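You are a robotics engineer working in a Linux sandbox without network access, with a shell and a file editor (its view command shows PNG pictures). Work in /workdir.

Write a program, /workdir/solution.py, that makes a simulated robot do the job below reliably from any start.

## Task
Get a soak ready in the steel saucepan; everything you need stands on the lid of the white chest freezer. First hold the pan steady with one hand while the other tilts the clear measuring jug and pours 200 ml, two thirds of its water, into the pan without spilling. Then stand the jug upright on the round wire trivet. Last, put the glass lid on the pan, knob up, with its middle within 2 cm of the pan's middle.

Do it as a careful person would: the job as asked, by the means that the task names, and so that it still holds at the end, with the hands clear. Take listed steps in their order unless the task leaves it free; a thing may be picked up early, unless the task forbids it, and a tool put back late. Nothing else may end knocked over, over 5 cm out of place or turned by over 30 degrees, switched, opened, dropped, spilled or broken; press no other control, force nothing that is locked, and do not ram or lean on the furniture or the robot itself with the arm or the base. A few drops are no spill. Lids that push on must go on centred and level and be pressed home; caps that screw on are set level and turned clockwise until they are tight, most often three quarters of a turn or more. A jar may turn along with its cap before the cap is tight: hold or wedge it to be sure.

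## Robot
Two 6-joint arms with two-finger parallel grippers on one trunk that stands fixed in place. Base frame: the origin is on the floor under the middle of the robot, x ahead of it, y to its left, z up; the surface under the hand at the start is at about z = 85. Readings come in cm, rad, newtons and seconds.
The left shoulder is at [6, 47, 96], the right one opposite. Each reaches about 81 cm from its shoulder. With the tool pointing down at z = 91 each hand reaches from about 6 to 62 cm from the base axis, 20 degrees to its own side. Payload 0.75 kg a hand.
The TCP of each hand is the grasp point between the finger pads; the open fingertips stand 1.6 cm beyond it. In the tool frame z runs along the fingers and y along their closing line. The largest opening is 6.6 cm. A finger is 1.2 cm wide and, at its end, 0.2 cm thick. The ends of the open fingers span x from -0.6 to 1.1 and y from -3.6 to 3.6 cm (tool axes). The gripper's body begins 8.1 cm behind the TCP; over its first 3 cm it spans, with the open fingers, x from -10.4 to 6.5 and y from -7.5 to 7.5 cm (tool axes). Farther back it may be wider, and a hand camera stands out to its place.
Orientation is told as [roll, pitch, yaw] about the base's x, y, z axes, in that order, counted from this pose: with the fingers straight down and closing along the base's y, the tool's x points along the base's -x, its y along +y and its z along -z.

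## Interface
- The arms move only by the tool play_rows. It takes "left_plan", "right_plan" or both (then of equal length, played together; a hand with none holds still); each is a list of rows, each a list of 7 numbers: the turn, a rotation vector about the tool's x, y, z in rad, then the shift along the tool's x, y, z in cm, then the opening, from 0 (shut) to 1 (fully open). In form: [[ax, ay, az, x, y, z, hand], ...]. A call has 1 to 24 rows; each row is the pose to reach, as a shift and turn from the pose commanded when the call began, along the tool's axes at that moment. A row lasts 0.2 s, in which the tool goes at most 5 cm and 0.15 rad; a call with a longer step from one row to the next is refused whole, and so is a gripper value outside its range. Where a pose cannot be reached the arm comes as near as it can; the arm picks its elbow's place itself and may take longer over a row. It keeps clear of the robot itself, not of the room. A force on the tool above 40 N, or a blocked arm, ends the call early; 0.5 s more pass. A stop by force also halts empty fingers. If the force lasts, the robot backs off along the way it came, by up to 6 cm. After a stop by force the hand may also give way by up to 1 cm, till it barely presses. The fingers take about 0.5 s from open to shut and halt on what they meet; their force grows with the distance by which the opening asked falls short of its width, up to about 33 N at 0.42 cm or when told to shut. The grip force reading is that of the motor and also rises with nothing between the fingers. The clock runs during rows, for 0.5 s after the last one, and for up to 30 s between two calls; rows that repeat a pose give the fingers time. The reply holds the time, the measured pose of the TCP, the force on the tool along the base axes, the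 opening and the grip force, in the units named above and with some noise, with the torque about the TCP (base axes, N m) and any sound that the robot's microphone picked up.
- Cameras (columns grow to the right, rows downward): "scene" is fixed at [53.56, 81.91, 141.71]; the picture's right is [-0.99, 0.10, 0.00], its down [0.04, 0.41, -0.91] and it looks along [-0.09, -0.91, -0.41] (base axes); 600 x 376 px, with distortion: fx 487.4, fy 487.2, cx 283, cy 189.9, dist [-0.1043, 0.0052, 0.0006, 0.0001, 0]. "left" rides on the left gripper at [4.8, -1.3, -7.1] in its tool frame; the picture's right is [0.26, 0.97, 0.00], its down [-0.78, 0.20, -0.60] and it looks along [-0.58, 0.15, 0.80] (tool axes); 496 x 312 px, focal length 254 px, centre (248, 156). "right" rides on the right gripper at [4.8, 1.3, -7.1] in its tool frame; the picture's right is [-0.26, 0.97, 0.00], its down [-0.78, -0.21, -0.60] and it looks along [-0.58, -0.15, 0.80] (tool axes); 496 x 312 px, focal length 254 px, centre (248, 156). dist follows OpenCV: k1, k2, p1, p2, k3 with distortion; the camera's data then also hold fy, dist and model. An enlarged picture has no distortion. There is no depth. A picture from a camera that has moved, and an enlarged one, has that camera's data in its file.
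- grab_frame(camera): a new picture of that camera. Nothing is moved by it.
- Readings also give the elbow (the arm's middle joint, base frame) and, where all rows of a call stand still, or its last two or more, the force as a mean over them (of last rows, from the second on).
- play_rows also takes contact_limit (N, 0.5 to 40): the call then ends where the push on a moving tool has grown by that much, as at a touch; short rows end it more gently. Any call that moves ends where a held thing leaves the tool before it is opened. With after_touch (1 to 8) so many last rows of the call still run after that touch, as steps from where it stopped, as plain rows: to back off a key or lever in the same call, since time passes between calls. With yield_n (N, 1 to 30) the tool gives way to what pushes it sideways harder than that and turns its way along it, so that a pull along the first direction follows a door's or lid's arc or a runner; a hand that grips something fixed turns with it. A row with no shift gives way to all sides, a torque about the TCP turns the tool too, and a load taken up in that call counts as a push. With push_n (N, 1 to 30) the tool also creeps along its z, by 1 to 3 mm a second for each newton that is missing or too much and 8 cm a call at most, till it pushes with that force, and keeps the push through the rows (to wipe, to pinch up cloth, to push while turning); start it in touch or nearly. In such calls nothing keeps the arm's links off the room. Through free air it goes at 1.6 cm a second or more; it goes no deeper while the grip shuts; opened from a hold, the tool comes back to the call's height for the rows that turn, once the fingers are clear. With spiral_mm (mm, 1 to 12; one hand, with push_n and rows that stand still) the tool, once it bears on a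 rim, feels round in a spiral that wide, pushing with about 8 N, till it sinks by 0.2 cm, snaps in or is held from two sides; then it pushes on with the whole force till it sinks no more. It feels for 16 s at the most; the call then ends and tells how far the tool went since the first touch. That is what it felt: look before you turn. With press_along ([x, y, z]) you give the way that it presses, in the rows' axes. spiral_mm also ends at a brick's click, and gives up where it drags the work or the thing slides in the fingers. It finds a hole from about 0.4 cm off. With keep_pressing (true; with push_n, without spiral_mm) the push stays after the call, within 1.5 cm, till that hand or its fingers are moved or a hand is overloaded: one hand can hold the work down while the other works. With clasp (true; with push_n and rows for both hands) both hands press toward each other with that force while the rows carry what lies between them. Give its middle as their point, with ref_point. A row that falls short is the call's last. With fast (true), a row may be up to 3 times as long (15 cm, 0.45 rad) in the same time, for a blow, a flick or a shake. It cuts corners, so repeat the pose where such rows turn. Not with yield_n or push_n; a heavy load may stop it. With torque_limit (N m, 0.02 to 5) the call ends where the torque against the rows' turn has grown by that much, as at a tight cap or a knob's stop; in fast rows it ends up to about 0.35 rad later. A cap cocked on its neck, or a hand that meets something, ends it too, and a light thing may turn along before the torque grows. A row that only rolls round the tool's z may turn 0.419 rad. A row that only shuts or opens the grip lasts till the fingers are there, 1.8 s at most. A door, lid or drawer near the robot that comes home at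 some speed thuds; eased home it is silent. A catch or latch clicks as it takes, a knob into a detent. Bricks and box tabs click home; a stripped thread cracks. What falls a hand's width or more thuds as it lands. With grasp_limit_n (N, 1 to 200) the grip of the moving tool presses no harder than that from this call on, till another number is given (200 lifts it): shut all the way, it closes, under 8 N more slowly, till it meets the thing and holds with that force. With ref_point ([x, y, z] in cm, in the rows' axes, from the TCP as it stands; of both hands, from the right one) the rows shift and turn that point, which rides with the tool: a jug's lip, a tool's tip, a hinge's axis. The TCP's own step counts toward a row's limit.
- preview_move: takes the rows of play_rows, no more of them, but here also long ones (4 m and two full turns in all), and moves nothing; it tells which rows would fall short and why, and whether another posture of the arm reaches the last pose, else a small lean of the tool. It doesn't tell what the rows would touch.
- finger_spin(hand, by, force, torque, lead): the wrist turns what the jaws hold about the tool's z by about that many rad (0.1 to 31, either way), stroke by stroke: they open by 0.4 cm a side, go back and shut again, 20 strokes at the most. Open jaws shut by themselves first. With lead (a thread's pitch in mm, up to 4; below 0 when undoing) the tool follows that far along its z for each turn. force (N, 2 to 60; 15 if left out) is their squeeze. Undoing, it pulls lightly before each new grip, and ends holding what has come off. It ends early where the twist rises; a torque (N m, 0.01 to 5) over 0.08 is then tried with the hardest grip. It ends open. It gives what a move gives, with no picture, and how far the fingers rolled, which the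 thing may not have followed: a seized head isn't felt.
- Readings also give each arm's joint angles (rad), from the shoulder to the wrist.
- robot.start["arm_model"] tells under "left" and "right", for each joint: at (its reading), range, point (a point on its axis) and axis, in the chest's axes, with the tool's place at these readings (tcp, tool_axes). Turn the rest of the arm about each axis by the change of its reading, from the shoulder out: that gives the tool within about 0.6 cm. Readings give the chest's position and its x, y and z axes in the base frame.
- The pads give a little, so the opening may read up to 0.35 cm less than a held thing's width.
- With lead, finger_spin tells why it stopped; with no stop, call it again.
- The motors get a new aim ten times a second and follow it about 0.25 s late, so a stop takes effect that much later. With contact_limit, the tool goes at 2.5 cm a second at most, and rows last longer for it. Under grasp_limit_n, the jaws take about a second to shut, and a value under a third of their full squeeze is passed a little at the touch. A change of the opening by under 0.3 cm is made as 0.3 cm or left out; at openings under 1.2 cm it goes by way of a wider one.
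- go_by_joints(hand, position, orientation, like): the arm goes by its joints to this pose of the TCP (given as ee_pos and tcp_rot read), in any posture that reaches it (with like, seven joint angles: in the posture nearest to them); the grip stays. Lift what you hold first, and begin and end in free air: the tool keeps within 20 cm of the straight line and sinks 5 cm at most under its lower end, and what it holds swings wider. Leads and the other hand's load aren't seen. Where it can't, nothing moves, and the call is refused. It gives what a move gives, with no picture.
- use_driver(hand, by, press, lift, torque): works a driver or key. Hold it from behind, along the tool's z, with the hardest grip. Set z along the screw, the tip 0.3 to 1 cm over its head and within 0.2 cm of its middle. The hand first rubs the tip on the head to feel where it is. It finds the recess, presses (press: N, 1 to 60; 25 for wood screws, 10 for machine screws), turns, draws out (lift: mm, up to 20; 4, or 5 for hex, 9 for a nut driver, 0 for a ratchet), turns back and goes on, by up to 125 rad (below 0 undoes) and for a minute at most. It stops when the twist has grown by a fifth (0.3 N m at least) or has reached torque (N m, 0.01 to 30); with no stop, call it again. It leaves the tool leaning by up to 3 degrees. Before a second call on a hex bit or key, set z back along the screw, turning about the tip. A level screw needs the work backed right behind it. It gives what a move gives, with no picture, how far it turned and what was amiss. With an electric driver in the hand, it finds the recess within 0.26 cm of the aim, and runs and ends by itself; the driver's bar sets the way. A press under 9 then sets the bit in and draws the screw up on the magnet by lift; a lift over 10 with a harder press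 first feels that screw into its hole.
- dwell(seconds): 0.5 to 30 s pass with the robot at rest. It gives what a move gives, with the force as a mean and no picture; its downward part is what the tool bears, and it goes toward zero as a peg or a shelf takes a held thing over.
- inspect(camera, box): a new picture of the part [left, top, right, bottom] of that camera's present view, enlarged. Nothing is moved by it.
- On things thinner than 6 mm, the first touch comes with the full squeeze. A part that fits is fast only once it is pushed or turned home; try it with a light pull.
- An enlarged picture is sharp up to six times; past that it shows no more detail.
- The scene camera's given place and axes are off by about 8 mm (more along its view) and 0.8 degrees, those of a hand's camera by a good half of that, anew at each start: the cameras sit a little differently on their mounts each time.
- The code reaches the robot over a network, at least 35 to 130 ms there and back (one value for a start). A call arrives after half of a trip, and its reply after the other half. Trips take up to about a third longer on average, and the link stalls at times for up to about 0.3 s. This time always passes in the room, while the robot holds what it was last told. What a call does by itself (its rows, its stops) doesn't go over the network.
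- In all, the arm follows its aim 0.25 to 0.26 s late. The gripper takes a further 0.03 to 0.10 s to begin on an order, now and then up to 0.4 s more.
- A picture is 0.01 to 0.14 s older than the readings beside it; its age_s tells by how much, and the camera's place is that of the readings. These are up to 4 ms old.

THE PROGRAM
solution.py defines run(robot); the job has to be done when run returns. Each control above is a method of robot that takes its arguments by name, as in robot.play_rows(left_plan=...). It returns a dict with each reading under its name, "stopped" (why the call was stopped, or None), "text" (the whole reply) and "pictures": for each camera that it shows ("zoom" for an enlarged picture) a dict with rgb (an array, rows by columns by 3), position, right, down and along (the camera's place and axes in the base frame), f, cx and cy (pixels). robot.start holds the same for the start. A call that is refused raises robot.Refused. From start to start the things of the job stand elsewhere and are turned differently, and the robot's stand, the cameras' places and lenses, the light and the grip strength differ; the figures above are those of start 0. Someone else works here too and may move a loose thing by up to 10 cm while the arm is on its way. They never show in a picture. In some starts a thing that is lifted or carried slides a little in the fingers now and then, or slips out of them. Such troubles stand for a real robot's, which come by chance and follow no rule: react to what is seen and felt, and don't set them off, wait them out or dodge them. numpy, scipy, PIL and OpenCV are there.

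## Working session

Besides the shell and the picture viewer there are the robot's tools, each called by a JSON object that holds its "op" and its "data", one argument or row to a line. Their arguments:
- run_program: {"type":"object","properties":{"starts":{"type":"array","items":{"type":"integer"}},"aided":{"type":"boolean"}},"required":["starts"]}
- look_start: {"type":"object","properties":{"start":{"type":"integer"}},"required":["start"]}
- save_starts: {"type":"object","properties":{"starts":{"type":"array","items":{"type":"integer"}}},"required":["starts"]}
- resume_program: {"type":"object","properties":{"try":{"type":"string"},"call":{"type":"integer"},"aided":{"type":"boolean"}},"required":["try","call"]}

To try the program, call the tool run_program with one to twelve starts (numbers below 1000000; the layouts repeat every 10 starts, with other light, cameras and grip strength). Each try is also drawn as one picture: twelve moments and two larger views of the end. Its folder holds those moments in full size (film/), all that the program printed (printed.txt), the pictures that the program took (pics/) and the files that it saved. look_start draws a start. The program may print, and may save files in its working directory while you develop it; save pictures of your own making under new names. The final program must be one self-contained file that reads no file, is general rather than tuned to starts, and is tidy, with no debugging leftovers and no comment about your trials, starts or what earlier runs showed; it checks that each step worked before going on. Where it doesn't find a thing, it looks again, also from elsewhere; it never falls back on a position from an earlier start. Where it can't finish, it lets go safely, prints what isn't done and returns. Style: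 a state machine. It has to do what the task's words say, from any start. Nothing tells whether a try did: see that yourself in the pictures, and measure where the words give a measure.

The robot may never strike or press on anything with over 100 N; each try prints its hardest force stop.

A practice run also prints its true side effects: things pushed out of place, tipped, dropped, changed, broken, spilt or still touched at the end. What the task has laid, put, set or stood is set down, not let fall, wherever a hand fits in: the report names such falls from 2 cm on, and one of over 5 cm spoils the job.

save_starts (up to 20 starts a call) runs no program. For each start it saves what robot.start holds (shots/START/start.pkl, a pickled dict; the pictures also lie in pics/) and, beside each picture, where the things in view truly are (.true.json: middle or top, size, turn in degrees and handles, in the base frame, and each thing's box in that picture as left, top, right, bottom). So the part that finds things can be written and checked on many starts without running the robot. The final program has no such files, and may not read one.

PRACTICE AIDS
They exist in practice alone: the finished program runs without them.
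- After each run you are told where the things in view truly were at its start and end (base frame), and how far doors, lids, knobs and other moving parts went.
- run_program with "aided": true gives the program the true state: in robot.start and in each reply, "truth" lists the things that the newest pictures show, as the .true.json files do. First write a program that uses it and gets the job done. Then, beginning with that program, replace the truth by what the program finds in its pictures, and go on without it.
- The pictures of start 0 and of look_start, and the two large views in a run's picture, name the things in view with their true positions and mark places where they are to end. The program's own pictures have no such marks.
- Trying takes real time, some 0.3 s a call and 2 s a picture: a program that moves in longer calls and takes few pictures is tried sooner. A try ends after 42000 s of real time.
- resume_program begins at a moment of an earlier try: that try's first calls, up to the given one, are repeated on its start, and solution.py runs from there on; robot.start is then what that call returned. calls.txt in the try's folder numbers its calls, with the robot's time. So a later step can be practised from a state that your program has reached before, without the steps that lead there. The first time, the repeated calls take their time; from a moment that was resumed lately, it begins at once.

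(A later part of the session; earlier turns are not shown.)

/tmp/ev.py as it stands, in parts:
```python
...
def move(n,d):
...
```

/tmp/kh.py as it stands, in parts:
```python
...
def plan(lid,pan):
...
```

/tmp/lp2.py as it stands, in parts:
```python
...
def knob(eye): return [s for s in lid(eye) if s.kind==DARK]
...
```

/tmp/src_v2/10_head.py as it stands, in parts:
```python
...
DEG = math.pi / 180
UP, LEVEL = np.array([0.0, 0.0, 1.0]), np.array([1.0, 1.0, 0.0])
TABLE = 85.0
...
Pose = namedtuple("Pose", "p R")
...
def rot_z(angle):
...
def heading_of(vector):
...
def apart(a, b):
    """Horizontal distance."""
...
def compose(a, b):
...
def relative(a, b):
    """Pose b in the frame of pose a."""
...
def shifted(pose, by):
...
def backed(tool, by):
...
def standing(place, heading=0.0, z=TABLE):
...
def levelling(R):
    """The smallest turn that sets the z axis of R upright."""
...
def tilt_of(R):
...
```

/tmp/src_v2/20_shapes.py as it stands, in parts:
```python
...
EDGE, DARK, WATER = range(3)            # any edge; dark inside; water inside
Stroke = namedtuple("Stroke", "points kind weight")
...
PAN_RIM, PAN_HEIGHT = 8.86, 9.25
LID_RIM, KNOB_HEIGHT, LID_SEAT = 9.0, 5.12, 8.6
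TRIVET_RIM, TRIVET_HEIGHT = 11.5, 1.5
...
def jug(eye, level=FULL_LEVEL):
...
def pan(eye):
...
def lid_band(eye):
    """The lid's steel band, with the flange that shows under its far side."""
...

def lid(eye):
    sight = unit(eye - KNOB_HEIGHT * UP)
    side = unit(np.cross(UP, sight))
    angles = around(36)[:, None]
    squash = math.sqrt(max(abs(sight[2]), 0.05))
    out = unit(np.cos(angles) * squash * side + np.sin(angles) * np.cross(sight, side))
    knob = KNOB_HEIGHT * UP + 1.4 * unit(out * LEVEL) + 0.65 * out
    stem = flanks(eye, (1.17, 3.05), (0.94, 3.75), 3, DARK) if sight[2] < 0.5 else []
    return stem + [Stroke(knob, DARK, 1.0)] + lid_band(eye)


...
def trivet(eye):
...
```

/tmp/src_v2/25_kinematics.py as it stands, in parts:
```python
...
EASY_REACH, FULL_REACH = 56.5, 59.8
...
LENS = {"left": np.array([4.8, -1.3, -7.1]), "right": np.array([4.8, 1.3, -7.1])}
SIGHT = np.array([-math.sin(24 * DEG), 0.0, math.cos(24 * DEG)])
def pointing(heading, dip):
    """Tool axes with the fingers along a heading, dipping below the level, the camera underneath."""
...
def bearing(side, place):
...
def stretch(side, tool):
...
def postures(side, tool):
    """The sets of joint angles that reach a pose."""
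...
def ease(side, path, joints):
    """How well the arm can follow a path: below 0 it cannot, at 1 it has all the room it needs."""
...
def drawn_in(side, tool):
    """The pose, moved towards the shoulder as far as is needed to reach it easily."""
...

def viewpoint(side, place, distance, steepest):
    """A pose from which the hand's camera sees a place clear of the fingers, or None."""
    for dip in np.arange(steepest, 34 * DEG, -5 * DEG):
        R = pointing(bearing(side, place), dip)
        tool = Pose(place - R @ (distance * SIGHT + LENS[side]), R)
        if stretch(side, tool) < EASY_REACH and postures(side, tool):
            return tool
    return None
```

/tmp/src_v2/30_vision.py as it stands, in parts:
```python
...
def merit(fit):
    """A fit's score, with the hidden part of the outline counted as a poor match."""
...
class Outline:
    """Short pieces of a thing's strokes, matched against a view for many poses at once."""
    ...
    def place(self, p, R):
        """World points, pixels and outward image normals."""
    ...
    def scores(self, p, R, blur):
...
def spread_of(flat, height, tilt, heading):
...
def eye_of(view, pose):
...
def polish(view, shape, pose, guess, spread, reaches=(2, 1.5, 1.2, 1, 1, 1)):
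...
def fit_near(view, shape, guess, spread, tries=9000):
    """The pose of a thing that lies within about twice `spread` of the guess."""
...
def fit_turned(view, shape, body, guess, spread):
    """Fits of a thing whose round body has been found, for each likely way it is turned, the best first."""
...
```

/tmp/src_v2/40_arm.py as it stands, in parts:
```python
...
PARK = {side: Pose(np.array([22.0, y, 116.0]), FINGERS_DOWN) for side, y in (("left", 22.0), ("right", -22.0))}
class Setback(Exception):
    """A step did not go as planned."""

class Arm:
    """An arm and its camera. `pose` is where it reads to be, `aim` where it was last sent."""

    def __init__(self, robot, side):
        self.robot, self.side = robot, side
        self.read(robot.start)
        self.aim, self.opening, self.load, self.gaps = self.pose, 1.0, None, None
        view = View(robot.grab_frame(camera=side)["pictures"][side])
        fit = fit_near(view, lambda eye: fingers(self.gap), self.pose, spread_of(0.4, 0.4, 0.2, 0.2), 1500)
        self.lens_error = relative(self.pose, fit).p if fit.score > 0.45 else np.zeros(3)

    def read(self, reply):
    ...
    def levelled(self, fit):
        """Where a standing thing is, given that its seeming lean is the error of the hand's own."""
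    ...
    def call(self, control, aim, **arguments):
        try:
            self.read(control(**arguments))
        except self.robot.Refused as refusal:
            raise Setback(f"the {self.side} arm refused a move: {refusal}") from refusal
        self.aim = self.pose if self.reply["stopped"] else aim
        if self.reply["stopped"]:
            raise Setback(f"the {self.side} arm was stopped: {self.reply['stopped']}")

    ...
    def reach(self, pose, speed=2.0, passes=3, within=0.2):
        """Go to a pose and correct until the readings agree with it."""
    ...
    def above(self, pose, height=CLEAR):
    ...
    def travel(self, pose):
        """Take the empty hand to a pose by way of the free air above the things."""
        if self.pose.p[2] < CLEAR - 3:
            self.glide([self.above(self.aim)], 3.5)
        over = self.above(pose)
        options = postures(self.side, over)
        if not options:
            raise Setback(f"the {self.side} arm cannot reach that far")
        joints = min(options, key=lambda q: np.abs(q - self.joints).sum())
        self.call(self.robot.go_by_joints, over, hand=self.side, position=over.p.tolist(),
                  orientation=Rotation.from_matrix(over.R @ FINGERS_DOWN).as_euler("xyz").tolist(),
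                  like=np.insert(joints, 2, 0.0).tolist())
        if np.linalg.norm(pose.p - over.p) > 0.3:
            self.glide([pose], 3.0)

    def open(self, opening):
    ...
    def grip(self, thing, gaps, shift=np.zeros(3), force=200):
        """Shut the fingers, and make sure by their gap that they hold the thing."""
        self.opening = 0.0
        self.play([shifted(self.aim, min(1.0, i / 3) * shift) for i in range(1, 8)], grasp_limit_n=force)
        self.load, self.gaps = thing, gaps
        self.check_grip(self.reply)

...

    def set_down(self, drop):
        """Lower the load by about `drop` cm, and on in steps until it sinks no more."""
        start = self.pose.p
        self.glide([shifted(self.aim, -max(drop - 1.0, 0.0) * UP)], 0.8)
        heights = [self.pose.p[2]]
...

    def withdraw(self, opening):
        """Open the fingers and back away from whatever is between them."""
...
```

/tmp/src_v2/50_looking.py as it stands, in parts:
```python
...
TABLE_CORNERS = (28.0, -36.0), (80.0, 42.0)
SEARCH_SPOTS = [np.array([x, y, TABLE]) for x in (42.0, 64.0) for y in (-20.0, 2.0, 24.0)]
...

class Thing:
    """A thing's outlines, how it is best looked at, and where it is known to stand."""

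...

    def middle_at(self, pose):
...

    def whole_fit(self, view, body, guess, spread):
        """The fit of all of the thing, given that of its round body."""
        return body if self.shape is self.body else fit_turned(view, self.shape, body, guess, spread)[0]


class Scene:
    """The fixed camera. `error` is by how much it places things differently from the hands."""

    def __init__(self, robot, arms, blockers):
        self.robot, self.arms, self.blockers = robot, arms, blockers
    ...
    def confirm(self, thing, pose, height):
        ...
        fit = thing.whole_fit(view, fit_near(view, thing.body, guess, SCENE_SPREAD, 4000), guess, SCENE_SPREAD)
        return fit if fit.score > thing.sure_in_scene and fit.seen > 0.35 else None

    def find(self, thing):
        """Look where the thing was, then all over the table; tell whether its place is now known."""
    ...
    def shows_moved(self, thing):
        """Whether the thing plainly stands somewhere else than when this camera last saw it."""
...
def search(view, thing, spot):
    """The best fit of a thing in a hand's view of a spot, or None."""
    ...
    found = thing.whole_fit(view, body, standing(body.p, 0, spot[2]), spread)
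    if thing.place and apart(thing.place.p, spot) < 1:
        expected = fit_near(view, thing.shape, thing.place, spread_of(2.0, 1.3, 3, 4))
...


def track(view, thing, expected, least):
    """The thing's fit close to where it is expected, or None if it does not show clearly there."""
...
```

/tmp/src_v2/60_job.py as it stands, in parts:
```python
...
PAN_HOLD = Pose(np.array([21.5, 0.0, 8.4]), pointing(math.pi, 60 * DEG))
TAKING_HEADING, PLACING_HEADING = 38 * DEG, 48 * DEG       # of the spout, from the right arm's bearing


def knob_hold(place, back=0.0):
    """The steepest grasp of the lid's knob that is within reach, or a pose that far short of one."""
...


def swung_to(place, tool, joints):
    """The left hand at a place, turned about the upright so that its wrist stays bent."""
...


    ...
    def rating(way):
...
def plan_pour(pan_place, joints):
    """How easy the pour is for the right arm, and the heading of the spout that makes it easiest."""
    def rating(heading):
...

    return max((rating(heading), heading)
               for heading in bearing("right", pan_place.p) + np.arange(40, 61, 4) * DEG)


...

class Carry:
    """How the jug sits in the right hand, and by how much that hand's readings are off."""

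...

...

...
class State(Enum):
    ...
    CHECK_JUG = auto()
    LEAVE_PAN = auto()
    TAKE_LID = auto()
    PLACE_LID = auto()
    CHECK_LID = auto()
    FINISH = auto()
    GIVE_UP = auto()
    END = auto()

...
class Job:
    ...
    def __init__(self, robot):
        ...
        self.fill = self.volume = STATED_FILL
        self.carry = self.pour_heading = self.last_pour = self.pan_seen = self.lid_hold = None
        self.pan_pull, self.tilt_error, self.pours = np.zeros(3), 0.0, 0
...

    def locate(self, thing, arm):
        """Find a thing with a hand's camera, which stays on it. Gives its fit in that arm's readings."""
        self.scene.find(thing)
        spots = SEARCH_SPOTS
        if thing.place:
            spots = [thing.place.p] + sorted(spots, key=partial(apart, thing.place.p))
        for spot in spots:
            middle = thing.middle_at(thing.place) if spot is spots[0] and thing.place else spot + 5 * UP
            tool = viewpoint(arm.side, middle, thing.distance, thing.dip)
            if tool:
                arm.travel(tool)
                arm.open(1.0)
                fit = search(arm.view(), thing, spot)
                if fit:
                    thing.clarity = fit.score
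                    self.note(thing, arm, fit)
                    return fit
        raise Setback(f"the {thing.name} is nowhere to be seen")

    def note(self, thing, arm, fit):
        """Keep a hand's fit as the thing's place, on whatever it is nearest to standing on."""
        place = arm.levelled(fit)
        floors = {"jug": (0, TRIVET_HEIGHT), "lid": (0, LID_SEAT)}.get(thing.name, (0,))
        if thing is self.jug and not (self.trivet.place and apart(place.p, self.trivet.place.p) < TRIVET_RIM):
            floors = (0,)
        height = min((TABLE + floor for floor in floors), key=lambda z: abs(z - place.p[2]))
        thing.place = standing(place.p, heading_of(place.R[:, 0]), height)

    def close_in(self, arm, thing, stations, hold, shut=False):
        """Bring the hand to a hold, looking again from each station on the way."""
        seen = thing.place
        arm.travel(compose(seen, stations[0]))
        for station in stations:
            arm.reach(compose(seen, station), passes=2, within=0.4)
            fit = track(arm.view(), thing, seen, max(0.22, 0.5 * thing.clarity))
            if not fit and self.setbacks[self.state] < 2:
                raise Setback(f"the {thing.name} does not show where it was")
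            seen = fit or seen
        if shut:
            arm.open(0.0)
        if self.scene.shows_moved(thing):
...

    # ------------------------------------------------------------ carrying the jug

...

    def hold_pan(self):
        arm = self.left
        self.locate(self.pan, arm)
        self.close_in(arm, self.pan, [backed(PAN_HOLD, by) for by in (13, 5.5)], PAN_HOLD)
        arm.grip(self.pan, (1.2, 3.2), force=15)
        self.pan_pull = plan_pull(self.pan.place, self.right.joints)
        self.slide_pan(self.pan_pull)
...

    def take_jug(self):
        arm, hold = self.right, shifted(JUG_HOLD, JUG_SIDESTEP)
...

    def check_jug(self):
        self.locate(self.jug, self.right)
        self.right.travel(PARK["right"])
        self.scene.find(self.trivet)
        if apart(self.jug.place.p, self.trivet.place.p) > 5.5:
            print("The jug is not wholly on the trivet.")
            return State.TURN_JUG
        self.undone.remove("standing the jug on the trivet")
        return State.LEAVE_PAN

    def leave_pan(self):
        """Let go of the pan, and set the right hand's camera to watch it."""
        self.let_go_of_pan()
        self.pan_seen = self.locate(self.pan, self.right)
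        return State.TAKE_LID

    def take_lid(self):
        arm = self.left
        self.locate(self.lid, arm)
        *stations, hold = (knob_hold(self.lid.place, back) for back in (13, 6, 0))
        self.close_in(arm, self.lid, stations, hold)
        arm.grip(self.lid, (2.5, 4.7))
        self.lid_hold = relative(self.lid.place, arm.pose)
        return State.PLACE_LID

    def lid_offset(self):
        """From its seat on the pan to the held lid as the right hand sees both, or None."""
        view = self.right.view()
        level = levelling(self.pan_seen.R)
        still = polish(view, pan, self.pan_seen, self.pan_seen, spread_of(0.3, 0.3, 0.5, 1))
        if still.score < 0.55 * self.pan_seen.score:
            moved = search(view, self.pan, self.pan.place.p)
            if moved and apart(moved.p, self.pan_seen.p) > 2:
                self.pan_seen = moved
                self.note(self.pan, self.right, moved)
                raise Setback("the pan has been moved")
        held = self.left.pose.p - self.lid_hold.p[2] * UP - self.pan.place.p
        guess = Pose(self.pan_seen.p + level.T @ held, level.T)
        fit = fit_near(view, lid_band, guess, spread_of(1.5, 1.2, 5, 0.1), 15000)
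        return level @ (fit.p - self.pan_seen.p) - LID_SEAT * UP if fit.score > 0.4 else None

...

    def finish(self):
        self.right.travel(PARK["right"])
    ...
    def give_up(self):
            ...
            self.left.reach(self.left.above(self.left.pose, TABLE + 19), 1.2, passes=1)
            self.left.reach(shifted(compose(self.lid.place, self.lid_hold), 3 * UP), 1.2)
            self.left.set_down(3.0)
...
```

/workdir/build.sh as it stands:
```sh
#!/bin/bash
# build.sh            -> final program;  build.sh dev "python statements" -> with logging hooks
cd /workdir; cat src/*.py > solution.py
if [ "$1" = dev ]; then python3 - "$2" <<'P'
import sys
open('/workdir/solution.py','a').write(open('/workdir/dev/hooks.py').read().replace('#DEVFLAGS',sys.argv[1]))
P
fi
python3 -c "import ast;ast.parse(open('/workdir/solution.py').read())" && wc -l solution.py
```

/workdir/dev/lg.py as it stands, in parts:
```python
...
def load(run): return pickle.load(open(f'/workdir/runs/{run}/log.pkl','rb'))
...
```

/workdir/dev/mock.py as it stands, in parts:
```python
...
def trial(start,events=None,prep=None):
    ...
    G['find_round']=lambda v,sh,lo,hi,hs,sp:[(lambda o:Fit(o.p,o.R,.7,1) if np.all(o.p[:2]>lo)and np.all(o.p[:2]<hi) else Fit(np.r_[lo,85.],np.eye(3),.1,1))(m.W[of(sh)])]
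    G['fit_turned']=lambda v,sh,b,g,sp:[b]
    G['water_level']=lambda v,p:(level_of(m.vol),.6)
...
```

```bash
cd /workdir && cat > /tmp/edit1.py <<'E'
import re
def sub(f,a,b,n=1):
    s=open('/workdir/src/'+f).read();assert s.count(a)>=1,(f,a[:60]);assert n==0 or s.count(a)==n,(f,a[:60],s.count(a));open('/workdir/src/'+f,'w').write(s.replace(a,b))
def between(f,a,b,new):
    s=open('/workdir/src/'+f).read();i=s.index(a);j=s.index(b,i) if b else len(s);open('/workdir/src/'+f,'w').write(s[:i]+new+s[j:])
E
cat > /tmp/e1.py <<'E'
exec(open('/tmp/edit1.py').read())
f='20_shapes.py'
sub(f,'def lid(eye):\n    sight','def knob(eye):\n    sight')
sub(f,'    knob = KNOB_HEIGHT * UP + 1.4','    head = KNOB_HEIGHT * UP + 1.4')
sub(f,'    return stem + [Stroke(knob, DARK, 1.0)] + lid_band(eye)\n','    return stem + [Stroke(head, DARK, 1.0)]\n\n\ndef lid(eye):\n    return knob(eye) + lid_band(eye)\n')

f='25_kinematics.py'
between(f,'def viewpoint',None,'''def viewpoint(side, place, distance, steepest):
    """A pose above the things from which the hand's camera sees a place clear of the fingers, or None."""
    for dip in np.arange(steepest, 44 * DEG, -5 * DEG):
        R = pointing(bearing(side, place), dip)
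        p = place - R @ (distance * SIGHT + LENS[side])
        tool = Pose(p + max(0.0, TABLE + 18 - p[2]) * UP, R)
        if stretch(side, tool) < EASY_REACH and postures(side, tool):
            return tool
    return None


''')

f='40_arm.py'
sub(f,'''class Arm:
    """An arm and its camera. `pose` is where it reads to be, `aim` where it was last sent."""
''','''class NoWay(Setback):
    """The arm cannot go there; nothing has moved."""


class Arm:
    """An arm and its camera. `pose` is where it reads to be, `aim` where it was last sent."""
''')
sub(f,'self.aim, self.opening, self.load, self.gaps = self.pose, 1.0, None, None','self.aim, self.opening, self.load, self.load_in_hand = self.pose, 1.0, None, None')
sub(f,'raise Setback(f"the {self.side} arm refused','raise NoWay(f"the {self.side} arm refused')
sub(f,'raise Setback(f"the {self.side} arm cannot reach that far")','raise NoWay(f"the {self.side} arm cannot reach that far")')
between(f,'        self.load, self.gaps = thing, gaps','    def set_down','''        if not gaps[0] < self.gap < gaps[1]:
            raise Setback(f"the {self.side} hand has missed the {thing.name}")
        self.load, self.load_in_hand = thing, relative(self.pose, thing.place)

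    def load_pose(self):
        return compose(self.pose, self.load_in_hand)

    def check_grip(self, reply):
        """Raise if the readings show that the fingers have lost their load."""
        self.read(reply)
        if self.load and self.gap < 0.2:
            thing, self.load = self.load, None
            thing.place = self.load_pose()
            raise Setback(f"the {self.side} hand has lost the {thing.name}")

''')

f='50_looking.py'
sub(f,'''        return body if self.shape is self.body else fit_turned(view, self.shape, body, guess, spread)[0]
''','''        return body if self.shape is self.body else fit_turned(view, self.shape, body, guess, spread)[0]

    def mistaken(self, view, fit):
        """Whether a fit of the lid is only the pan's rim, which has no knob."""
        return (self.shape is lid and on_pan(fit)
                and Outline(view, knob(eye_of(view, fit))).scores(fit.p[None], fit.R[None], 1.0)[0] < 0.4)
''')
sub(f,'class Thing:','''def on_pan(pose):
    return pose.p[2] > TABLE + LID_SEAT / 2


class Thing:''')
sub(f,'        return fit if fit.score > thing.sure_in_scene and fit.seen > 0.35 else None','        return fit if fit.score > thing.sure_in_scene and fit.seen > 0.35 and not thing.mistaken(view, fit) else None')
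between(f,'    if thing.place and apart(thing.place.p, spot) < 1:','def track','''    if found.score < thing.sure_in_hand or found.seen < 0.45 or thing.mistaken(view, found):
        found = None
    if thing.place and apart(thing.place.p, spot) < 1:
        spread, tries = (spread_of(2.0, 1.3, 8, 4), 30000) if on_pan(thing.place) else (spread_of(2.0, 1.3, 3, 4), 9000)
        expected = fit_near(view, thing.shape, thing.place, spread, tries)
        if expected.score > 0.28 and not thing.mistaken(view, expected):
            return found if found and merit(found) > merit(expected) + 0.04 else expected
    return found


''')

f='60_job.py'
sub(f,'TAKING_HEADING, PLACING','''KNOB_GRIP = KNOB_HEIGHT + 0.15
GRIPPER_BALLS = np.array([[0, y, -8, 2.3] for y in range(-6, 7, 3)] + [[5.4, -1.4, -8.1, 1.5]]
                         + [[0, 0, -back, 3.0] for back in range(11, 24, 3)])      # middle and radius
TAKING_HEADING, PLACING''')
between(f,'def knob_hold','def swung_to','''def gripper_room(tool, pan_place):
    """The room between the left gripper's body and the pan."""
    x, y, z = (tool.p + GRIPPER_BALLS[:, :3] @ tool.R.T - pan_place.p).T
    return np.min(np.hypot(np.maximum(np.hypot(x, y) - PAN_RIM, 0), np.maximum(z - PAN_HEIGHT, 0)) - GRIPPER_BALLS[:, 3])


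def plan_knob_hold(place, pan_place, joints):
    """The grasp of the lid's knob that is in easy reach and clear of the pan, and the room that it leaves."""
    plans, heading = [], bearing("left", place.p) - heading_of(place.R[:, 0])
    for dip, aside in itertools.product(range(20, 76, 5), range(-45, 46, 15)):
        hold = Pose(KNOB_GRIP * UP, pointing(heading + aside * DEG, dip * DEG))
        path = [compose(place, backed(hold, by)) for by in (12, 9, 6, 3, 0)]
        easy = ease("left", path[::2], joints)
        if easy > 0.1:
            room = min(gripper_room(tool, pan_place) for tool in path)
            lifted = shifted(path[-1], PAN_HEIGHT * UP)
            flaws = 0.1 * apart(drawn_in("left", lifted).p, lifted.p) + 0.006 * abs(aside) + 0.003 * abs(dip - 45)
            plans.append((min(room, 2.5) + 4 * min(easy, 0.45) - flaws, hold, room))
    if not plans:
        raise Setback("the lid is out of reach")
    return max(plans, key=lambda plan: plan[0])[1:]


''')
between(f,'    return max((rating(heading), heading)','class Carry','''    return max((rating(heading), heading) for heading in bearing("right", pan_place.p) + np.arange(40, 73, 4) * DEG)


def least_pull(pan_place, rating, enough):
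    """The shortest pull of the pan along its handle, if any, after which its place rates well enough."""
    lengths = np.arange(0.0, max(pan_place.p[0] - TABLE_CORNERS[0][0] - PAN_RIM, 1.0), 2.0)
    return max(lengths[:, None] * pan_place.R[:, 0], key=lambda pull: min(enough, rating(shifted(pan_place, pull))))


''')
sub(f,'''    LEAVE_PAN = auto()
    TAKE_LID = auto()
    PLACE_LID = auto()
    CHECK_LID = auto()
''','''    TAKE_LID = auto()
    MAKE_ROOM = auto()
    PLACE_LID = auto()
    RETURN_PAN = auto()
    CHECK_LID = auto()
''')
sub(f,'self.carry = self.pour_heading = self.last_pour = self.pan_seen = self.lid_hold = None','self.carry = self.pour_heading = self.last_pour = None')
between(f,'    def locate(self','    def close_in','''    def locate(self, thing, arm):
        """Find a thing with a hand's camera, which stays on it. Gives its fit in that arm's readings."""
        thing.place = thing.place and self.resting(thing, thing.place)
        self.scene.find(thing)
        fit = thing.place and self.look(thing, arm, thing.place.p, thing.middle_at(thing.place))
        if fit:
            return fit
        other = self.left if arm is self.right else self.right
        if not other.load:
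            other.travel(PARK[other.side])
        for spot in sorted(SEARCH_SPOTS, key=partial(apart, (thing.place or arm.pose).p)):
            fit = self.look(thing, arm, spot, spot + 5 * UP)
            if fit:
                return fit
        raise Setback(f"the {thing.name} is nowhere to be seen")

    def look(self, thing, arm, spot, middle):
        """Look for a thing near one spot. Gives its fit, or None."""
        tool = viewpoint(arm.side, middle, thing.distance, thing.dip)
        if not tool:
            return None
        try:
            arm.travel(tool)
        except NoWay:
            return None
        arm.open(1.0)
        fit = search(arm.view(), thing, spot)
        if fit:
            thing.clarity = fit.score
            self.note(thing, arm, fit)
        return fit

    def resting(self, thing, pose):
        """The pose of a thing that stands upright on what is under it."""
        under, radius, height = {self.jug: (self.trivet, TRIVET_RIM, TRIVET_HEIGHT),
                                 self.lid: (self.pan, PAN_RIM, LID_SEAT)}.get(thing, (thing, 0.0, 0.0))
        raised = under.place and apart(pose.p, under.place.p) < radius
        return standing(pose.p, heading_of(pose.R[:, 0]), TABLE + height if raised else TABLE)

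    def note(self, thing, arm, fit):
        """Keep a hand's fit as the thing's place. Only the lid on the pan may truly lean."""
        thing.place = Pose(fit.p, fit.R) if thing is self.lid and on_pan(fit) else self.resting(thing, arm.levelled(fit))

''')
between(f,'    def hold_pan','    def take_jug','''    def hold_pan(self):
        self.grip_pan()
        self.slide_pan(least_pull(self.pan.place, lambda place: plan_pour(place, self.right.joints)[0], 0.35))
        return State.POUR if self.right.load else State.TAKE_JUG

''')
sub(f,'    # ------------------------------------------------------------ carrying the jug','''    # ------------------------------------------------------------ handling the pan

    def grip_pan(self):
        if self.left.load is not self.pan:
            self.locate(self.pan, self.left)
            self.close_in(self.left, self.pan, [backed(PAN_HOLD, by) for by in (13, 5.5)], PAN_HOLD)
            self.left.grip(self.pan, (1.2, 3.2), force=15)

    def slide_pan(self, by):
        if by.any():
            self.left.reach(shifted(self.left.pose, by), 1.0)
            self.pan.place, self.pan_pull = shifted(self.pan.place, by), self.pan_pull + by
            self.scene.sighted["pan"] = shifted(self.pan.place, self.scene.error)

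    def let_go_of_pan(self, put_back=True):
        if self.left.load is self.pan:
            if put_back:
                self.slide_pan(-self.pan_pull)
            self.left.withdraw(1.0)
            self.left.travel(PARK["left"])

    # ------------------------------------------------------------ carrying the jug''')
between(f,'    def check_jug','    def finish','''    def check_jug(self):
        if not self.scene.find(self.trivet) and not self.setbacks[self.state]:
            self.locate(self.trivet, self.right)
        self.locate(self.jug, self.right)
        self.right.travel(PARK["right"])
        if apart(self.jug.place.p, self.trivet.place.p) > 5.5:
            print("The jug is not wholly on the trivet.")
            return State.TURN_JUG
        self.undone.remove("standing the jug on the trivet")
        return State.TAKE_LID

    def take_lid(self):
        arm = self.left
        self.let_go_of_pan()
        self.scene.shows_moved(self.pan)
        self.locate(self.lid, arm)
        hold, room = plan_knob_hold(self.lid.place, self.pan.place, arm.joints)
        if room < 1.0 and not on_pan(self.lid.place) and not self.visits[State.MAKE_ROOM]:
            return State.MAKE_ROOM
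        self.close_in(arm, self.lid, [backed(hold, by) for by in (13, 6)], hold)
        arm.grip(self.lid, (2.5, 4.7))
        return State.PLACE_LID

    def make_room(self):
        """Draw the pan back for a while, as it is in the way of the hand that takes the lid."""
        self.grip_pan()
        self.slide_pan(least_pull(self.pan.place,
                                  lambda place: plan_knob_hold(self.lid.place, place, self.left.joints)[1], 2.0))
        self.let_go_of_pan(put_back=False)
        return State.TAKE_LID

    def lid_over(self, pan_seen):
        """The held lid's pose from its seat on the pan, as the right hand sees both, or None."""
        self.left.check_grip(self.left.reply)
        view, level = self.right.view(), levelling(pan_seen.R)
        if polish(view, pan, pan_seen, pan_seen, spread_of(0.3, 0.3, 0.5, 1)).score < 0.55 * pan_seen.score:
            moved = search(view, self.pan, self.pan.place.p)
            if moved and apart(moved.p, pan_seen.p) > 2:
                self.note(self.pan, self.right, moved)
                raise Setback("the pan has been moved")
        held = self.left.load_pose()
        guess = Pose(pan_seen.p + level.T @ (held.p - self.pan.place.p), level.T @ held.R)
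        fit = fit_near(view, lid_band, guess, spread_of(1.5, 1.2, 5, 0.1), 15000)
        return Pose(level @ (fit.p - pan_seen.p) - LID_SEAT * UP, level @ fit.R) if fit.score > 0.4 else None

    def place_lid(self):
        arm = self.left
        if not arm.load:
            return State.TAKE_LID
        pan_seen = self.locate(self.pan, self.right)
        over = self.pan.place.p + (LID_SEAT + KNOB_GRIP + 6.0) * UP
        arm.reach(arm.above(arm.pose, over[2]), 1.2, passes=2, within=0.8)
        target = swung_to(over, Pose(over, levelling(arm.load_pose().R) @ arm.pose.R), arm.joints)
        for look in range(5):
            arm.reach(target, 2.0, passes=3, within=0.2)
            seen = self.lid_over(pan_seen)
            if not seen:
                target = Pose(target.p + (over[2] - 3.0 - target.p[2]) * UP, target.R)
                continue
            level = levelling(seen.R) if tilt_of(seen.R) > 6 * DEG else np.eye(3)
            if look and apart(seen.p, UP) < 0.3 and tilt_of(seen.R) < 6 * DEG:
                break
            offset = seen.p + KNOB_GRIP * (seen.R - level @ seen.R)[:, 2]
            arm.load_in_hand = relative(arm.pose, Pose(arm.pose.p - KNOB_GRIP * seen.R[:, 2], seen.R))
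            target = Pose(arm.pose.p - offset + 3.0 * UP, level @ target.R)
        arm.set_down(2.5)
        for _ in range(2):
            seen = self.lid_over(pan_seen)
            if not seen or apart(seen.p, UP) < 0.25:
                break
            arm.reach(shifted(arm.pose, 1.2 * UP - seen.p * LEVEL), 0.5, passes=3, within=0.2)
            arm.set_down(1.0)
        self.lid.place = shifted(self.pan.place, LID_SEAT * UP)
        arm.withdraw(1.0)
        arm.travel(PARK["left"])
        return State.CHECK_LID

    def check_lid(self):
        pan_seen = self.locate(self.pan, self.right)
        view, seat = self.right.view(), shifted(pan_seen, LID_SEAT * pan_seen.R[:, 2])
        fit = fit_near(view, lid, seat, spread_of(1.5, 0.8, 5, 0.1), 15000)
        on_seat = relative(seat, fit)
        offset, lean = apart(on_seat.p, UP), tilt_of(on_seat.R) / DEG
        self.lid.place = shifted(self.pan.place, LID_SEAT * UP)
        if fit.score < 0.3 or self.lid.mistaken(view, fit):
            print("The lid does not show on the pan.")
            return State.TAKE_LID
        print(f"The lid is {offset:.1f} cm from the pan's middle and leans by {lean:.0f} degrees.")
        if offset > 1.2 or abs(on_seat.p[2]) > 1.5 or lean > 9:
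            return State.TAKE_LID
        if self.pan_pull.any():
            return State.RETURN_PAN
        self.undone.remove("putting the lid on")
        return State.FINISH

    def return_pan(self):
        self.right.travel(PARK["right"])
        self.grip_pan()
        self.let_go_of_pan()
        return State.CHECK_LID

''')
sub(f,'            self.left.reach(shifted(compose(self.lid.place, self.lid_hold), 3 * UP), 1.2)','            self.left.reach(Pose(self.lid.place.p + (KNOB_GRIP + 3.0) * UP, self.left.pose.R), 1.2)')
E
python3 /tmp/e1.py && ./build.sh && python3 dev/mock.py 2>&1 | grep -v "^Done\|^Poured\|^The lid is" | cut -c1-200
```

```text
1527 solution.py
The lid does not show on the pan.
TAKE_LID: the lid is nowhere to be seen
TAKE_LID: the lid is nowhere to be seen
TAKE_LID: the lid is nowhere to be seen
TAKE_LID: the lid is nowhere to be seen
TAKE_LID: the lid is nowhere to be seen
TAKE_LID: the lid is nowhere to be seen
TAKE_LID: the lid is nowhere to be seen
TAKE_LID: the lid is nowhere to be seen
TAKE_LID: the lid is nowhere to be seen
Not done: putting the lid on.
0 t 388 vol 99 jug [ 0.  -0.   1.5] lid [0.  0.  8.6] worst [57.51  0.24  0.37] {'TAKE_LID': 11}
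The lid does not show on the pan.
TAKE_LID: the lid is nowhere to be seen
TAKE_LID: the lid is nowhere to be seen
TAKE_LID: the lid is nowhere to be seen
TAKE_LID: the lid is nowhere to be seen
TAKE_LID: the lid is nowhere to be seen
TAKE_LID: the lid is nowhere to be seen
TAKE_LID: the lid is nowhere to be seen
TAKE_LID: the lid is nowhere to be seen
TAKE_LID: the lid is nowhere to be seen
Not done: putting the lid on.
1 t 387 vol 99 jug [ 0.  -0.   1.5] lid [0.  0.  8.6] worst [56.5   0.3   0.34] {'TAKE_LID': 11}
The lid does not show on the pan.
TAKE_LID: the lid is nowhere to be seen
TAKE_LID: the lid is nowhere to be seen
TAKE_LID: the lid is nowhere to be seen
TAKE_LID: the lid is nowhere to be seen
TAKE_LID: the lid is nowhere to be seen
TAKE_LID: the lid is nowhere to be seen
TAKE_LID: the lid is nowhere to be seen
TAKE_LID: the lid is nowhere to be seen
TAKE_LID: the lid is nowhere to be seen
Not done: putting the lid on.
2 t 388 vol 99 jug [ 0.  -0.   1.5] lid [ 0.  -0.   8.6] worst [56.5   0.3   0.34] {'TAKE_LID': 11}
The lid does not show on the pan.
TAKE_LID: the lid is nowhere to be seen
TAKE_LID: the lid is nowhere to be seen
TAKE_LID: the lid is nowhere to be seen
TAKE_LID: the lid is nowhere to be seen
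TAKE_LID: the lid is nowhere to be seen
TAKE_LID: the lid is nowhere to be seen
TAKE_LID: the lid is nowhere to be seen
TAKE_LID: the lid is nowhere to be seen
TAKE_LID: the lid is nowhere to be seen
Not done: putting the lid on.
3 t 428 vol 99 jug [-0.  -0.   1.5] lid [0.  0.  8.6] worst [56.5   0.3   0.39] {'TURN_JUG': 3, 'TAKE_LID': 11}
The lid does not show on the pan.
TAKE_LID: the lid is nowhere to be seen
TAKE_LID: the lid is nowhere to be seen
TAKE_LID: the lid is nowhere to be seen
TAKE_LID: the lid is nowhere to be seen
TAKE_LID: the lid is nowhere to be seen
TAKE_LID: the lid is nowhere to be seen
TAKE_LID: the lid is nowhere to be seen
TAKE_LID: the lid is nowhere to be seen
TAKE_LID: the lid is nowhere to be seen
Not done: putting the lid on.
4 t 387 vol 99 jug [0.  0.  1.5] lid [ 0.  -0.   8.6] worst [57.21  0.3   0.55] {'TAKE_LID': 11}
The lid does not show on the pan.
TAKE_LID: the lid is nowhere to be seen
TAKE_LID: the lid is nowhere to be seen
TAKE_LID: the lid is nowhere to be seen
TAKE_LID: the lid is nowhere to be seen
TAKE_LID: the lid is nowhere to be seen
TAKE_LID: the lid is nowhere to be seen
TAKE_LID: the lid is nowhere to be seen
TAKE_LID: the lid is nowhere to be seen
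TAKE_LID: the lid is nowhere to be seen
Not done: putting the lid on.
5 t 461 vol 99 jug [-0.  -0.   1.5] lid [ 0.  -0.   8.6] worst [56.66  0.3   0.35] {'TURN_JUG': 4, 'TAKE_LID': 11}
The lid does not show on the pan.
TAKE_LID: the lid is nowhere to be seen
TAKE_LID: the lid is nowhere to be seen
TAKE_LID: the lid is nowhere to be seen
TAKE_LID: the lid is nowhere to be seen
TAKE_LID: the lid is nowhere to be seen
TAKE_LID: the lid is nowhere to be seen
TAKE_LID: the lid is nowhere to be seen
TAKE_LID: the lid is nowhere to be seen
TAKE_LID: the lid is nowhere to be seen
Not done: putting the lid on.
6 t 388 vol 99 jug [ 0.  -0.   1.5] lid [ 0.  -0.   8.6] worst [56.5   0.27  0.33] {'TAKE_LID': 11}
The lid does not show on the pan.
TAKE_LID: the lid is nowhere to be seen
TAKE_LID: the lid is nowhere to be seen
TAKE_LID: the lid is nowhere to be seen
TAKE_LID: the lid is nowhere to be seen
TAKE_LID: the lid is nowhere to be seen
TAKE_LID: the lid is nowhere to be seen
TAKE_LID: the lid is nowhere to be seen
TAKE_LID: the lid is nowhere to be seen
TAKE_LID: the lid is nowhere to be seen
Not done: putting the lid on.
7 t 407 vol 99 jug [-0.  -0.   1.5] lid [ 0.  -0.   8.6] worst [56.55  0.3   0.45] {'TURN_JUG': 2, 'TAKE_LID': 11}
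The lid does not show on the pan.
TAKE_LID: the lid is nowhere to be seen
TAKE_LID: the lid is nowhere to be seen
TAKE_LID: the lid is nowhere to be seen
TAKE_LID: the lid is nowhere to be seen
TAKE_LID: the lid is nowhere to be seen
TAKE_LID: the lid is nowhere to be seen
TAKE_LID: the lid is nowhere to be seen
TAKE_LID: the lid is nowhere to be seen
TAKE_LID: the lid is nowhere to be seen
Not done: putting the lid on.
8 t 429 vol 99 jug [-0.  -0.   1.5] lid [ 0.  -0.   8.6] worst [56.5   0.3   0.42] {'TURN_JUG': 3, 'TAKE_LID': 11}
The lid does not show on the pan.
TAKE_LID: the lid is nowhere to be seen
TAKE_LID: the lid is nowhere to be seen
TAKE_LID: the lid is nowhere to be seen
TAKE_LID: the lid is nowhere to be seen
TAKE_LID: the lid is nowhere to be seen
TAKE_LID: the lid is nowhere to be seen
TAKE_LID: the lid is nowhere to be seen
TAKE_LID: the lid is nowhere to be seen
TAKE_LID: the lid is nowhere to be seen
Not done: putting the lid on.
9 t 408 vol 99 jug [-0.  -0.   1.5] lid [0.  0.  8.6] worst [56.5   0.3   0.34] {'TURN_JUG': 2, 'TAKE_LID': 11}
```

```bash
cd /workdir && cat > /tmp/e2.py <<'E'
exec(open('/tmp/edit1.py').read())
f='60_job.py'
between(f,'def swung_to','def hook_room','''def swung_to(place, R, joints):
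    """The left hand at a place, turned about the upright so that its wrist stays bent."""
    straight = bearing("left", place) - heading_of(R[:, 2])
    options = [Pose(place, rot_z(straight - degrees * DEG) @ R) for degrees in (0, 15, 30, 45)]
    return max(options, key=lambda option: min(0.8, ease("left", [option, shifted(option, -6 * UP)], joints)))


''')
between(f,'    def place_lid','        arm.set_down(2.5)','''    def centre_lid(self, seen, height, R):
        """Bring the lid from where it is seen to a height over its seat, and level it if it hangs askew."""
        arm, level = self.left, levelling(seen.R) if tilt_of(seen.R) > LID_ASKEW else np.eye(3)
        offset = seen.p + KNOB_GRIP * (seen.R - level @ seen.R)[:, 2]
        arm.load_in_hand = relative(arm.pose, Pose(arm.pose.p - KNOB_GRIP * seen.R[:, 2], seen.R))
        arm.reach(Pose(arm.pose.p - offset + height * UP, level @ R), 1.0 if height > 2 else 0.5)
        return level @ R

    def place_lid(self):
        arm = self.left
        if not arm.load:
            return State.TAKE_LID
        pan_seen = self.locate(self.pan, self.right)
        seat = self.pan.place.p + (LID_SEAT + KNOB_GRIP) * UP
        arm.reach(arm.above(arm.pose, seat[2] + 6.0), 1.2, passes=2, within=0.8)
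        over = swung_to(seat + 6.0 * UP, levelling(arm.load_pose().R) @ arm.pose.R, arm.joints)
        arm.reach(over, passes=2, within=0.5)
        for _ in range(4):
            seen = self.lid_over(pan_seen)
            if not seen:
                arm.reach(Pose(seat + 3.0 * UP, over.R), 1.0)
            elif seen.p[2] > 4.0 or apart(seen.p, UP) > 0.3 or tilt_of(seen.R) > LID_ASKEW:
                level = levelling(seen.R) if tilt_of(seen.R) > LID_ASKEW else np.eye(3)
                offset = seen.p + KNOB_GRIP * (seen.R - level @ seen.R)[:, 2]
                arm.load_in_hand = relative(arm.pose, Pose(arm.pose.p - KNOB_GRIP * seen.R[:, 2], seen.R))
                over = Pose(arm.pose.p - offset + 3.0 * UP, level @ over.R)
                seat = over.p - 3.0 * UP
                arm.reach(over, 1.0)
            else:
                break
''')
between(f,'    def centre_lid','    def place_lid','')
between(f,'    def place_lid','        self.lid.place = shifted(self.pan.place, LID_SEAT * UP)\n        arm.withdraw','''    def hover_lid(self, pan_seen):
        """Bring the lid level over the pan's middle, until it is 3 cm above its seat."""
        arm = self.left
        over = self.pan.place.p + (LID_SEAT + KNOB_GRIP + 6.0) * UP
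        arm.reach(arm.above(arm.pose, over[2]), 1.2, passes=2, within=0.8)
        over = swung_to(over, levelling(arm.load_pose().R) @ arm.pose.R, arm.joints)
        arm.reach(over, passes=2, within=0.5)
        goal = shifted(over, -3.0 * UP)
        for _ in range(4):
            seen = self.lid_over(pan_seen)
            if seen:
                askew = tilt_of(seen.R) > 6 * DEG
                if seen.p[2] < 4.0 and apart(seen.p, UP) < 0.3 and not askew:
                    return
                level = levelling(seen.R) if askew else np.eye(3)
                offset = seen.p + KNOB_GRIP * (seen.R - level @ seen.R)[:, 2]
                goal = Pose(arm.pose.p - offset + 3.0 * UP, level @ goal.R)
                arm.load_in_hand = relative(arm.pose, Pose(arm.pose.p - KNOB_GRIP * seen.R[:, 2], seen.R))
            arm.reach(goal, 1.0)

    def place_lid(self):
        arm = self.left
        if not arm.load:
            return State.TAKE_LID
        pan_seen = self.locate(self.pan, self.right)
        self.hover_lid(pan_seen)
        arm.set_down(2.5)
        for _ in range(2):
            seen = self.lid_over(pan_seen)
            if not seen or apart(seen.p, UP) < 0.25:
                break
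            arm.reach(shifted(arm.pose, 1.2 * UP - seen.p * LEVEL), 0.5)
            arm.set_down(1.0)
''')
E
python3 /tmp/e2.py && sed -i "s/^    G\['fit_turned'\]=/    G['Thing'].mistaken=lambda *a:False\n    G['fit_turned']=/" dev/mock.py && ./build.sh && python3 dev/mock.py 2>&1 | grep -v "^Done\|^Poured\|^The lid is" | cut -c1-200
cat >> /tmp/ev.py <<'E'
def droplid(m,h):
    m.held[h]=None;m.gap[h]=0;m.W['lid']=standing(m.W['lid'].p,0,93.6);return True
print('## lid on pan');trial(0,{('PLACE_LID',1,4):droplid})
print('## blocked');trial(0,{('HOLD_PAN',1,2):move('pan',[5.8,4.7])})
print('## blocked2');trial(1,{('HOLD_PAN',1,2):move('pan',[5,8])})
E
python3 /tmp/ev.py 2>&1 | grep -v "^Done\|^Poured\|^The lid is" | cut -c1-200 | uniq
```

```text
1533 solution.py
0 t 118 vol 99 jug [ 0.  -0.   1.5] lid [0.  0.  8.6] worst [57.51  0.24  0.37] {}
1 t 118 vol 99 jug [ 0.  -0.   1.5] lid [0.  0.  8.6] worst [56.5   0.3   0.34] {}
2 t 118 vol 99 jug [ 0.  -0.   1.5] lid [ 0.  -0.   8.6] worst [56.5   0.3   0.34] {}
3 t 158 vol 99 jug [-0.  -0.   1.5] lid [0.  0.  8.6] worst [56.5   0.3   0.39] {'TURN_JUG': 3}
4 t 117 vol 99 jug [0.  0.  1.5] lid [ 0.  -0.   8.6] worst [57.21  0.3   0.55] {}
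5 t 192 vol 99 jug [-0.  -0.   1.5] lid [ 0.  -0.   8.6] worst [56.66  0.3   0.35] {'TURN_JUG': 4}
6 t 118 vol 99 jug [ 0.  -0.   1.5] lid [ 0.  -0.   8.6] worst [56.5   0.27  0.33] {}
7 t 137 vol 99 jug [-0.  -0.   1.5] lid [ 0.  -0.   8.6] worst [56.55  0.3   0.45] {'TURN_JUG': 2}
8 t 159 vol 99 jug [-0.  -0.   1.5] lid [ 0.  -0.   8.6] worst [56.5   0.3   0.42] {'TURN_JUG': 3}
9 t 138 vol 99 jug [-0.  -0.   1.5] lid [0.  0.  8.6] worst [56.5   0.3   0.34] {'TURN_JUG': 2}
## pan far
HOLD_PAN: the pan is no longer where it was
  tight left TAKE_LID [72.1  14.   90.27] 58.5 [ 0.39  1.02  0.72  0.55  0.54 -0.68]
  tight left PLACE_LID [71.74 14.15 91.31] 58.2 [ 0.39  0.98  0.75  0.55  0.54 -0.68]
0 t 228 vol 99 jug [-0.  -0.   1.5] lid [0.  0.  8.6] worst [58.51  0.2   0.34] {'HOLD_PAN': 2, 'TAKE_LID': 3, 'PLACE_LID': 2, 'CHECK_LID': 3}
## pan near
HOLD_PAN: the pan is no longer where it was
9 t 150 vol 99 jug [-0.  -0.   1.5] lid [0.  0.  8.6] worst [56.5   0.3   0.34] {'TURN_JUG': 2, 'HOLD_PAN': 2}
## jug
  tight left TURN_JUG [ 48.69   2.95 106.81] 58.7 [ 0.76  0.63  0.69  0.12  1.31 -0.23]
  UNREACHABLE left TURN_JUG [ 51.96  -0.19 103.62] 61.4
TURN_JUG: the jug has been moved
  UNREACHABLE left TURN_JUG [ 51.64   0.3  104.63] 61.3
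  UNREACHABLE left TURN_JUG [ 51.32   0.79 105.64] 61.2
  UNREACHABLE left TURN_JUG [ 51.     1.28 106.65] 61.2
  UNREACHABLE left TURN_JUG [ 50.68   1.76 107.66] 61.1
  UNREACHABLE left TURN_JUG [ 50.36   2.25 108.67] 61.1
  UNREACHABLE left TURN_JUG [ 50.04   2.74 109.68] 61.1
TURN_JUG: neither arm can turn the jug where it stands
Not done: pouring the water, standing the jug on the trivet, putting the lid on.
5 t 91 vol 300 jug [-13.15  -1.45   0.  ] lid [25.1 10.7  0. ] worst [60.01  0.3   1.2 ] {'TURN_JUG': 11}
## jug2
TAKE_JUG: the jug is no longer where it was
1 t 134 vol 99 jug [-0.   0.   1.5] lid [0.  0.  8.6] worst [56.5   0.29  0.34] {'TURN_JUG': 2, 'TAKE_JUG': 2}
## lid
  tight left TAKE_LID [ 61.65  13.32 107.45] 49.8 [ 0.54  0.4   1.41  0.    0.11 -0.  ]
  tight left PLACE_LID [71.82  7.17 91.39] 58.2 [ 0.54  1.06  0.76  0.    0.1  -0.  ]
The lid does not show on the pan.
0 t 206 vol 99 jug [ 0.  -0.   1.5] lid [0.  0.  8.6] worst [58.51  0.12  0.01] {'TAKE_LID': 3, 'PLACE_LID': 2, 'CHECK_LID': 3}
## lid2
8 t 159 vol 99 jug [-0.  -0.   1.5] lid [ 0.  -0.   8.6] worst [56.5  0.3  0.4] {'TURN_JUG': 3}
## trivet
2 t 120 vol 99 jug [-0.  -0.   1.5] lid [ 0.  -0.   8.6] worst [56.5   0.3   0.34] {}
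## pan late
PLACE_LID: the pan has been moved
2 t 126 vol 99 jug [ 0.  -0.   1.5] lid [0.  0.  8.6] worst [56.5   0.3   0.34] {'PLACE_LID': 2}
## drop jug
POUR: the right arm was stopped: mock stop
Recovering: the right hand has lost the jug
2 t 142 vol 99 jug [ 0.  -0.   1.5] lid [ 0.  -0.   8.6] worst [56.5   0.28  0.34] {'TURN_JUG': 2, 'TAKE_JUG': 2, 'POUR': 2, 'MEASURE': 2}
## drop jug late
PLACE_JUG: the right arm was stopped: mock stop
Recovering: the right hand has lost the jug
2 t 142 vol 99 jug [-0.08 -0.22  1.5 ] lid [ 0.  -0.   8.6] worst [56.5   0.3   0.34] {'TURN_JUG': 2, 'TAKE_JUG': 2, 'PLACE_JUG': 3}
## drop lid
PLACE_LID: the left arm was stopped: mock stop
Recovering: the left hand has lost the lid
2 t 143 vol 99 jug [ 0.  -0.   1.5] lid [ 0.  -0.   8.6] worst [56.5   0.3   0.34] {'TAKE_LID': 2, 'PLACE_LID': 3}
## stop pour
POUR: the right arm was stopped: mock stop
2 t 132 vol 100 jug [-0.  -0.   1.5] lid [ 0.  -0.   8.6] worst [56.5   0.3   0.34] {'POUR': 2, 'MEASURE': 2}
## stop pinch
TURN_JUG: the right arm was stopped: mock stop
3 t 160 vol 99 jug [-0.  -0.   1.5] lid [0.  0.  8.6] worst [56.5   0.3   0.39] {'TURN_JUG': 3}
## stop lid
PLACE_LID: the left arm was stopped: mock stop
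3 t 166 vol 99 jug [-0.  -0.   1.5] lid [ 0.  -0.   8.6] worst [56.5   0.3   0.39] {'TURN_JUG': 3, 'PLACE_LID': 2}
## give up
PLACE_LID: the left arm was stopped: mock stop
3 t 209 vol 99 jug [-0.  -0.   1.5] lid [0.  0.  8.6] worst [56.5   0.3   0.39] {'TURN_JUG': 3, 'PLACE_LID': 9}
## give up2
PLACE_JUG: the right arm was stopped: mock stop
3 t 166 vol 99 jug [-0.  -0.   1.5] lid [0.  0.  8.6] worst [56.5   0.3   0.39] {'TURN_JUG': 3, 'PLACE_JUG': 9}
## lid on pan
PLACE_LID: the left arm was stopped: mock stop
Recovering: the left hand has lost the lid
0 t 144 vol 99 jug [ 0.  -0.   1.5] lid [0.  0.  8.6] worst [57.51  0.24  0.37] {'TAKE_LID': 2, 'PLACE_LID': 3}
## blocked
HOLD_PAN: the pan is no longer where it was
  tight left TAKE_LID [72.1  14.   90.27] 58.5 [ 0.39  1.02  0.72  0.55  0.54 -0.68]
  tight left PLACE_LID [71.74 14.15 91.31] 58.2 [ 0.39  0.98  0.75  0.55  0.54 -0.68]
0 t 223 vol 99 jug [ 0.  -0.   1.5] lid [ 0.  -0.   8.6] worst [58.51  0.2   0.38] {'HOLD_PAN': 2, 'TAKE_LID': 3, 'PLACE_LID': 2, 'CHECK_LID': 3}
## blocked2
HOLD_PAN: the pan is no longer where it was
1 t 225 vol 99 jug [ 0.  -0.   1.5] lid [0.  0.  8.6] worst [56.76  0.26  0.35] {'HOLD_PAN': 2, 'TAKE_LID': 3, 'PLACE_LID': 2, 'CHECK_LID': 3}
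```

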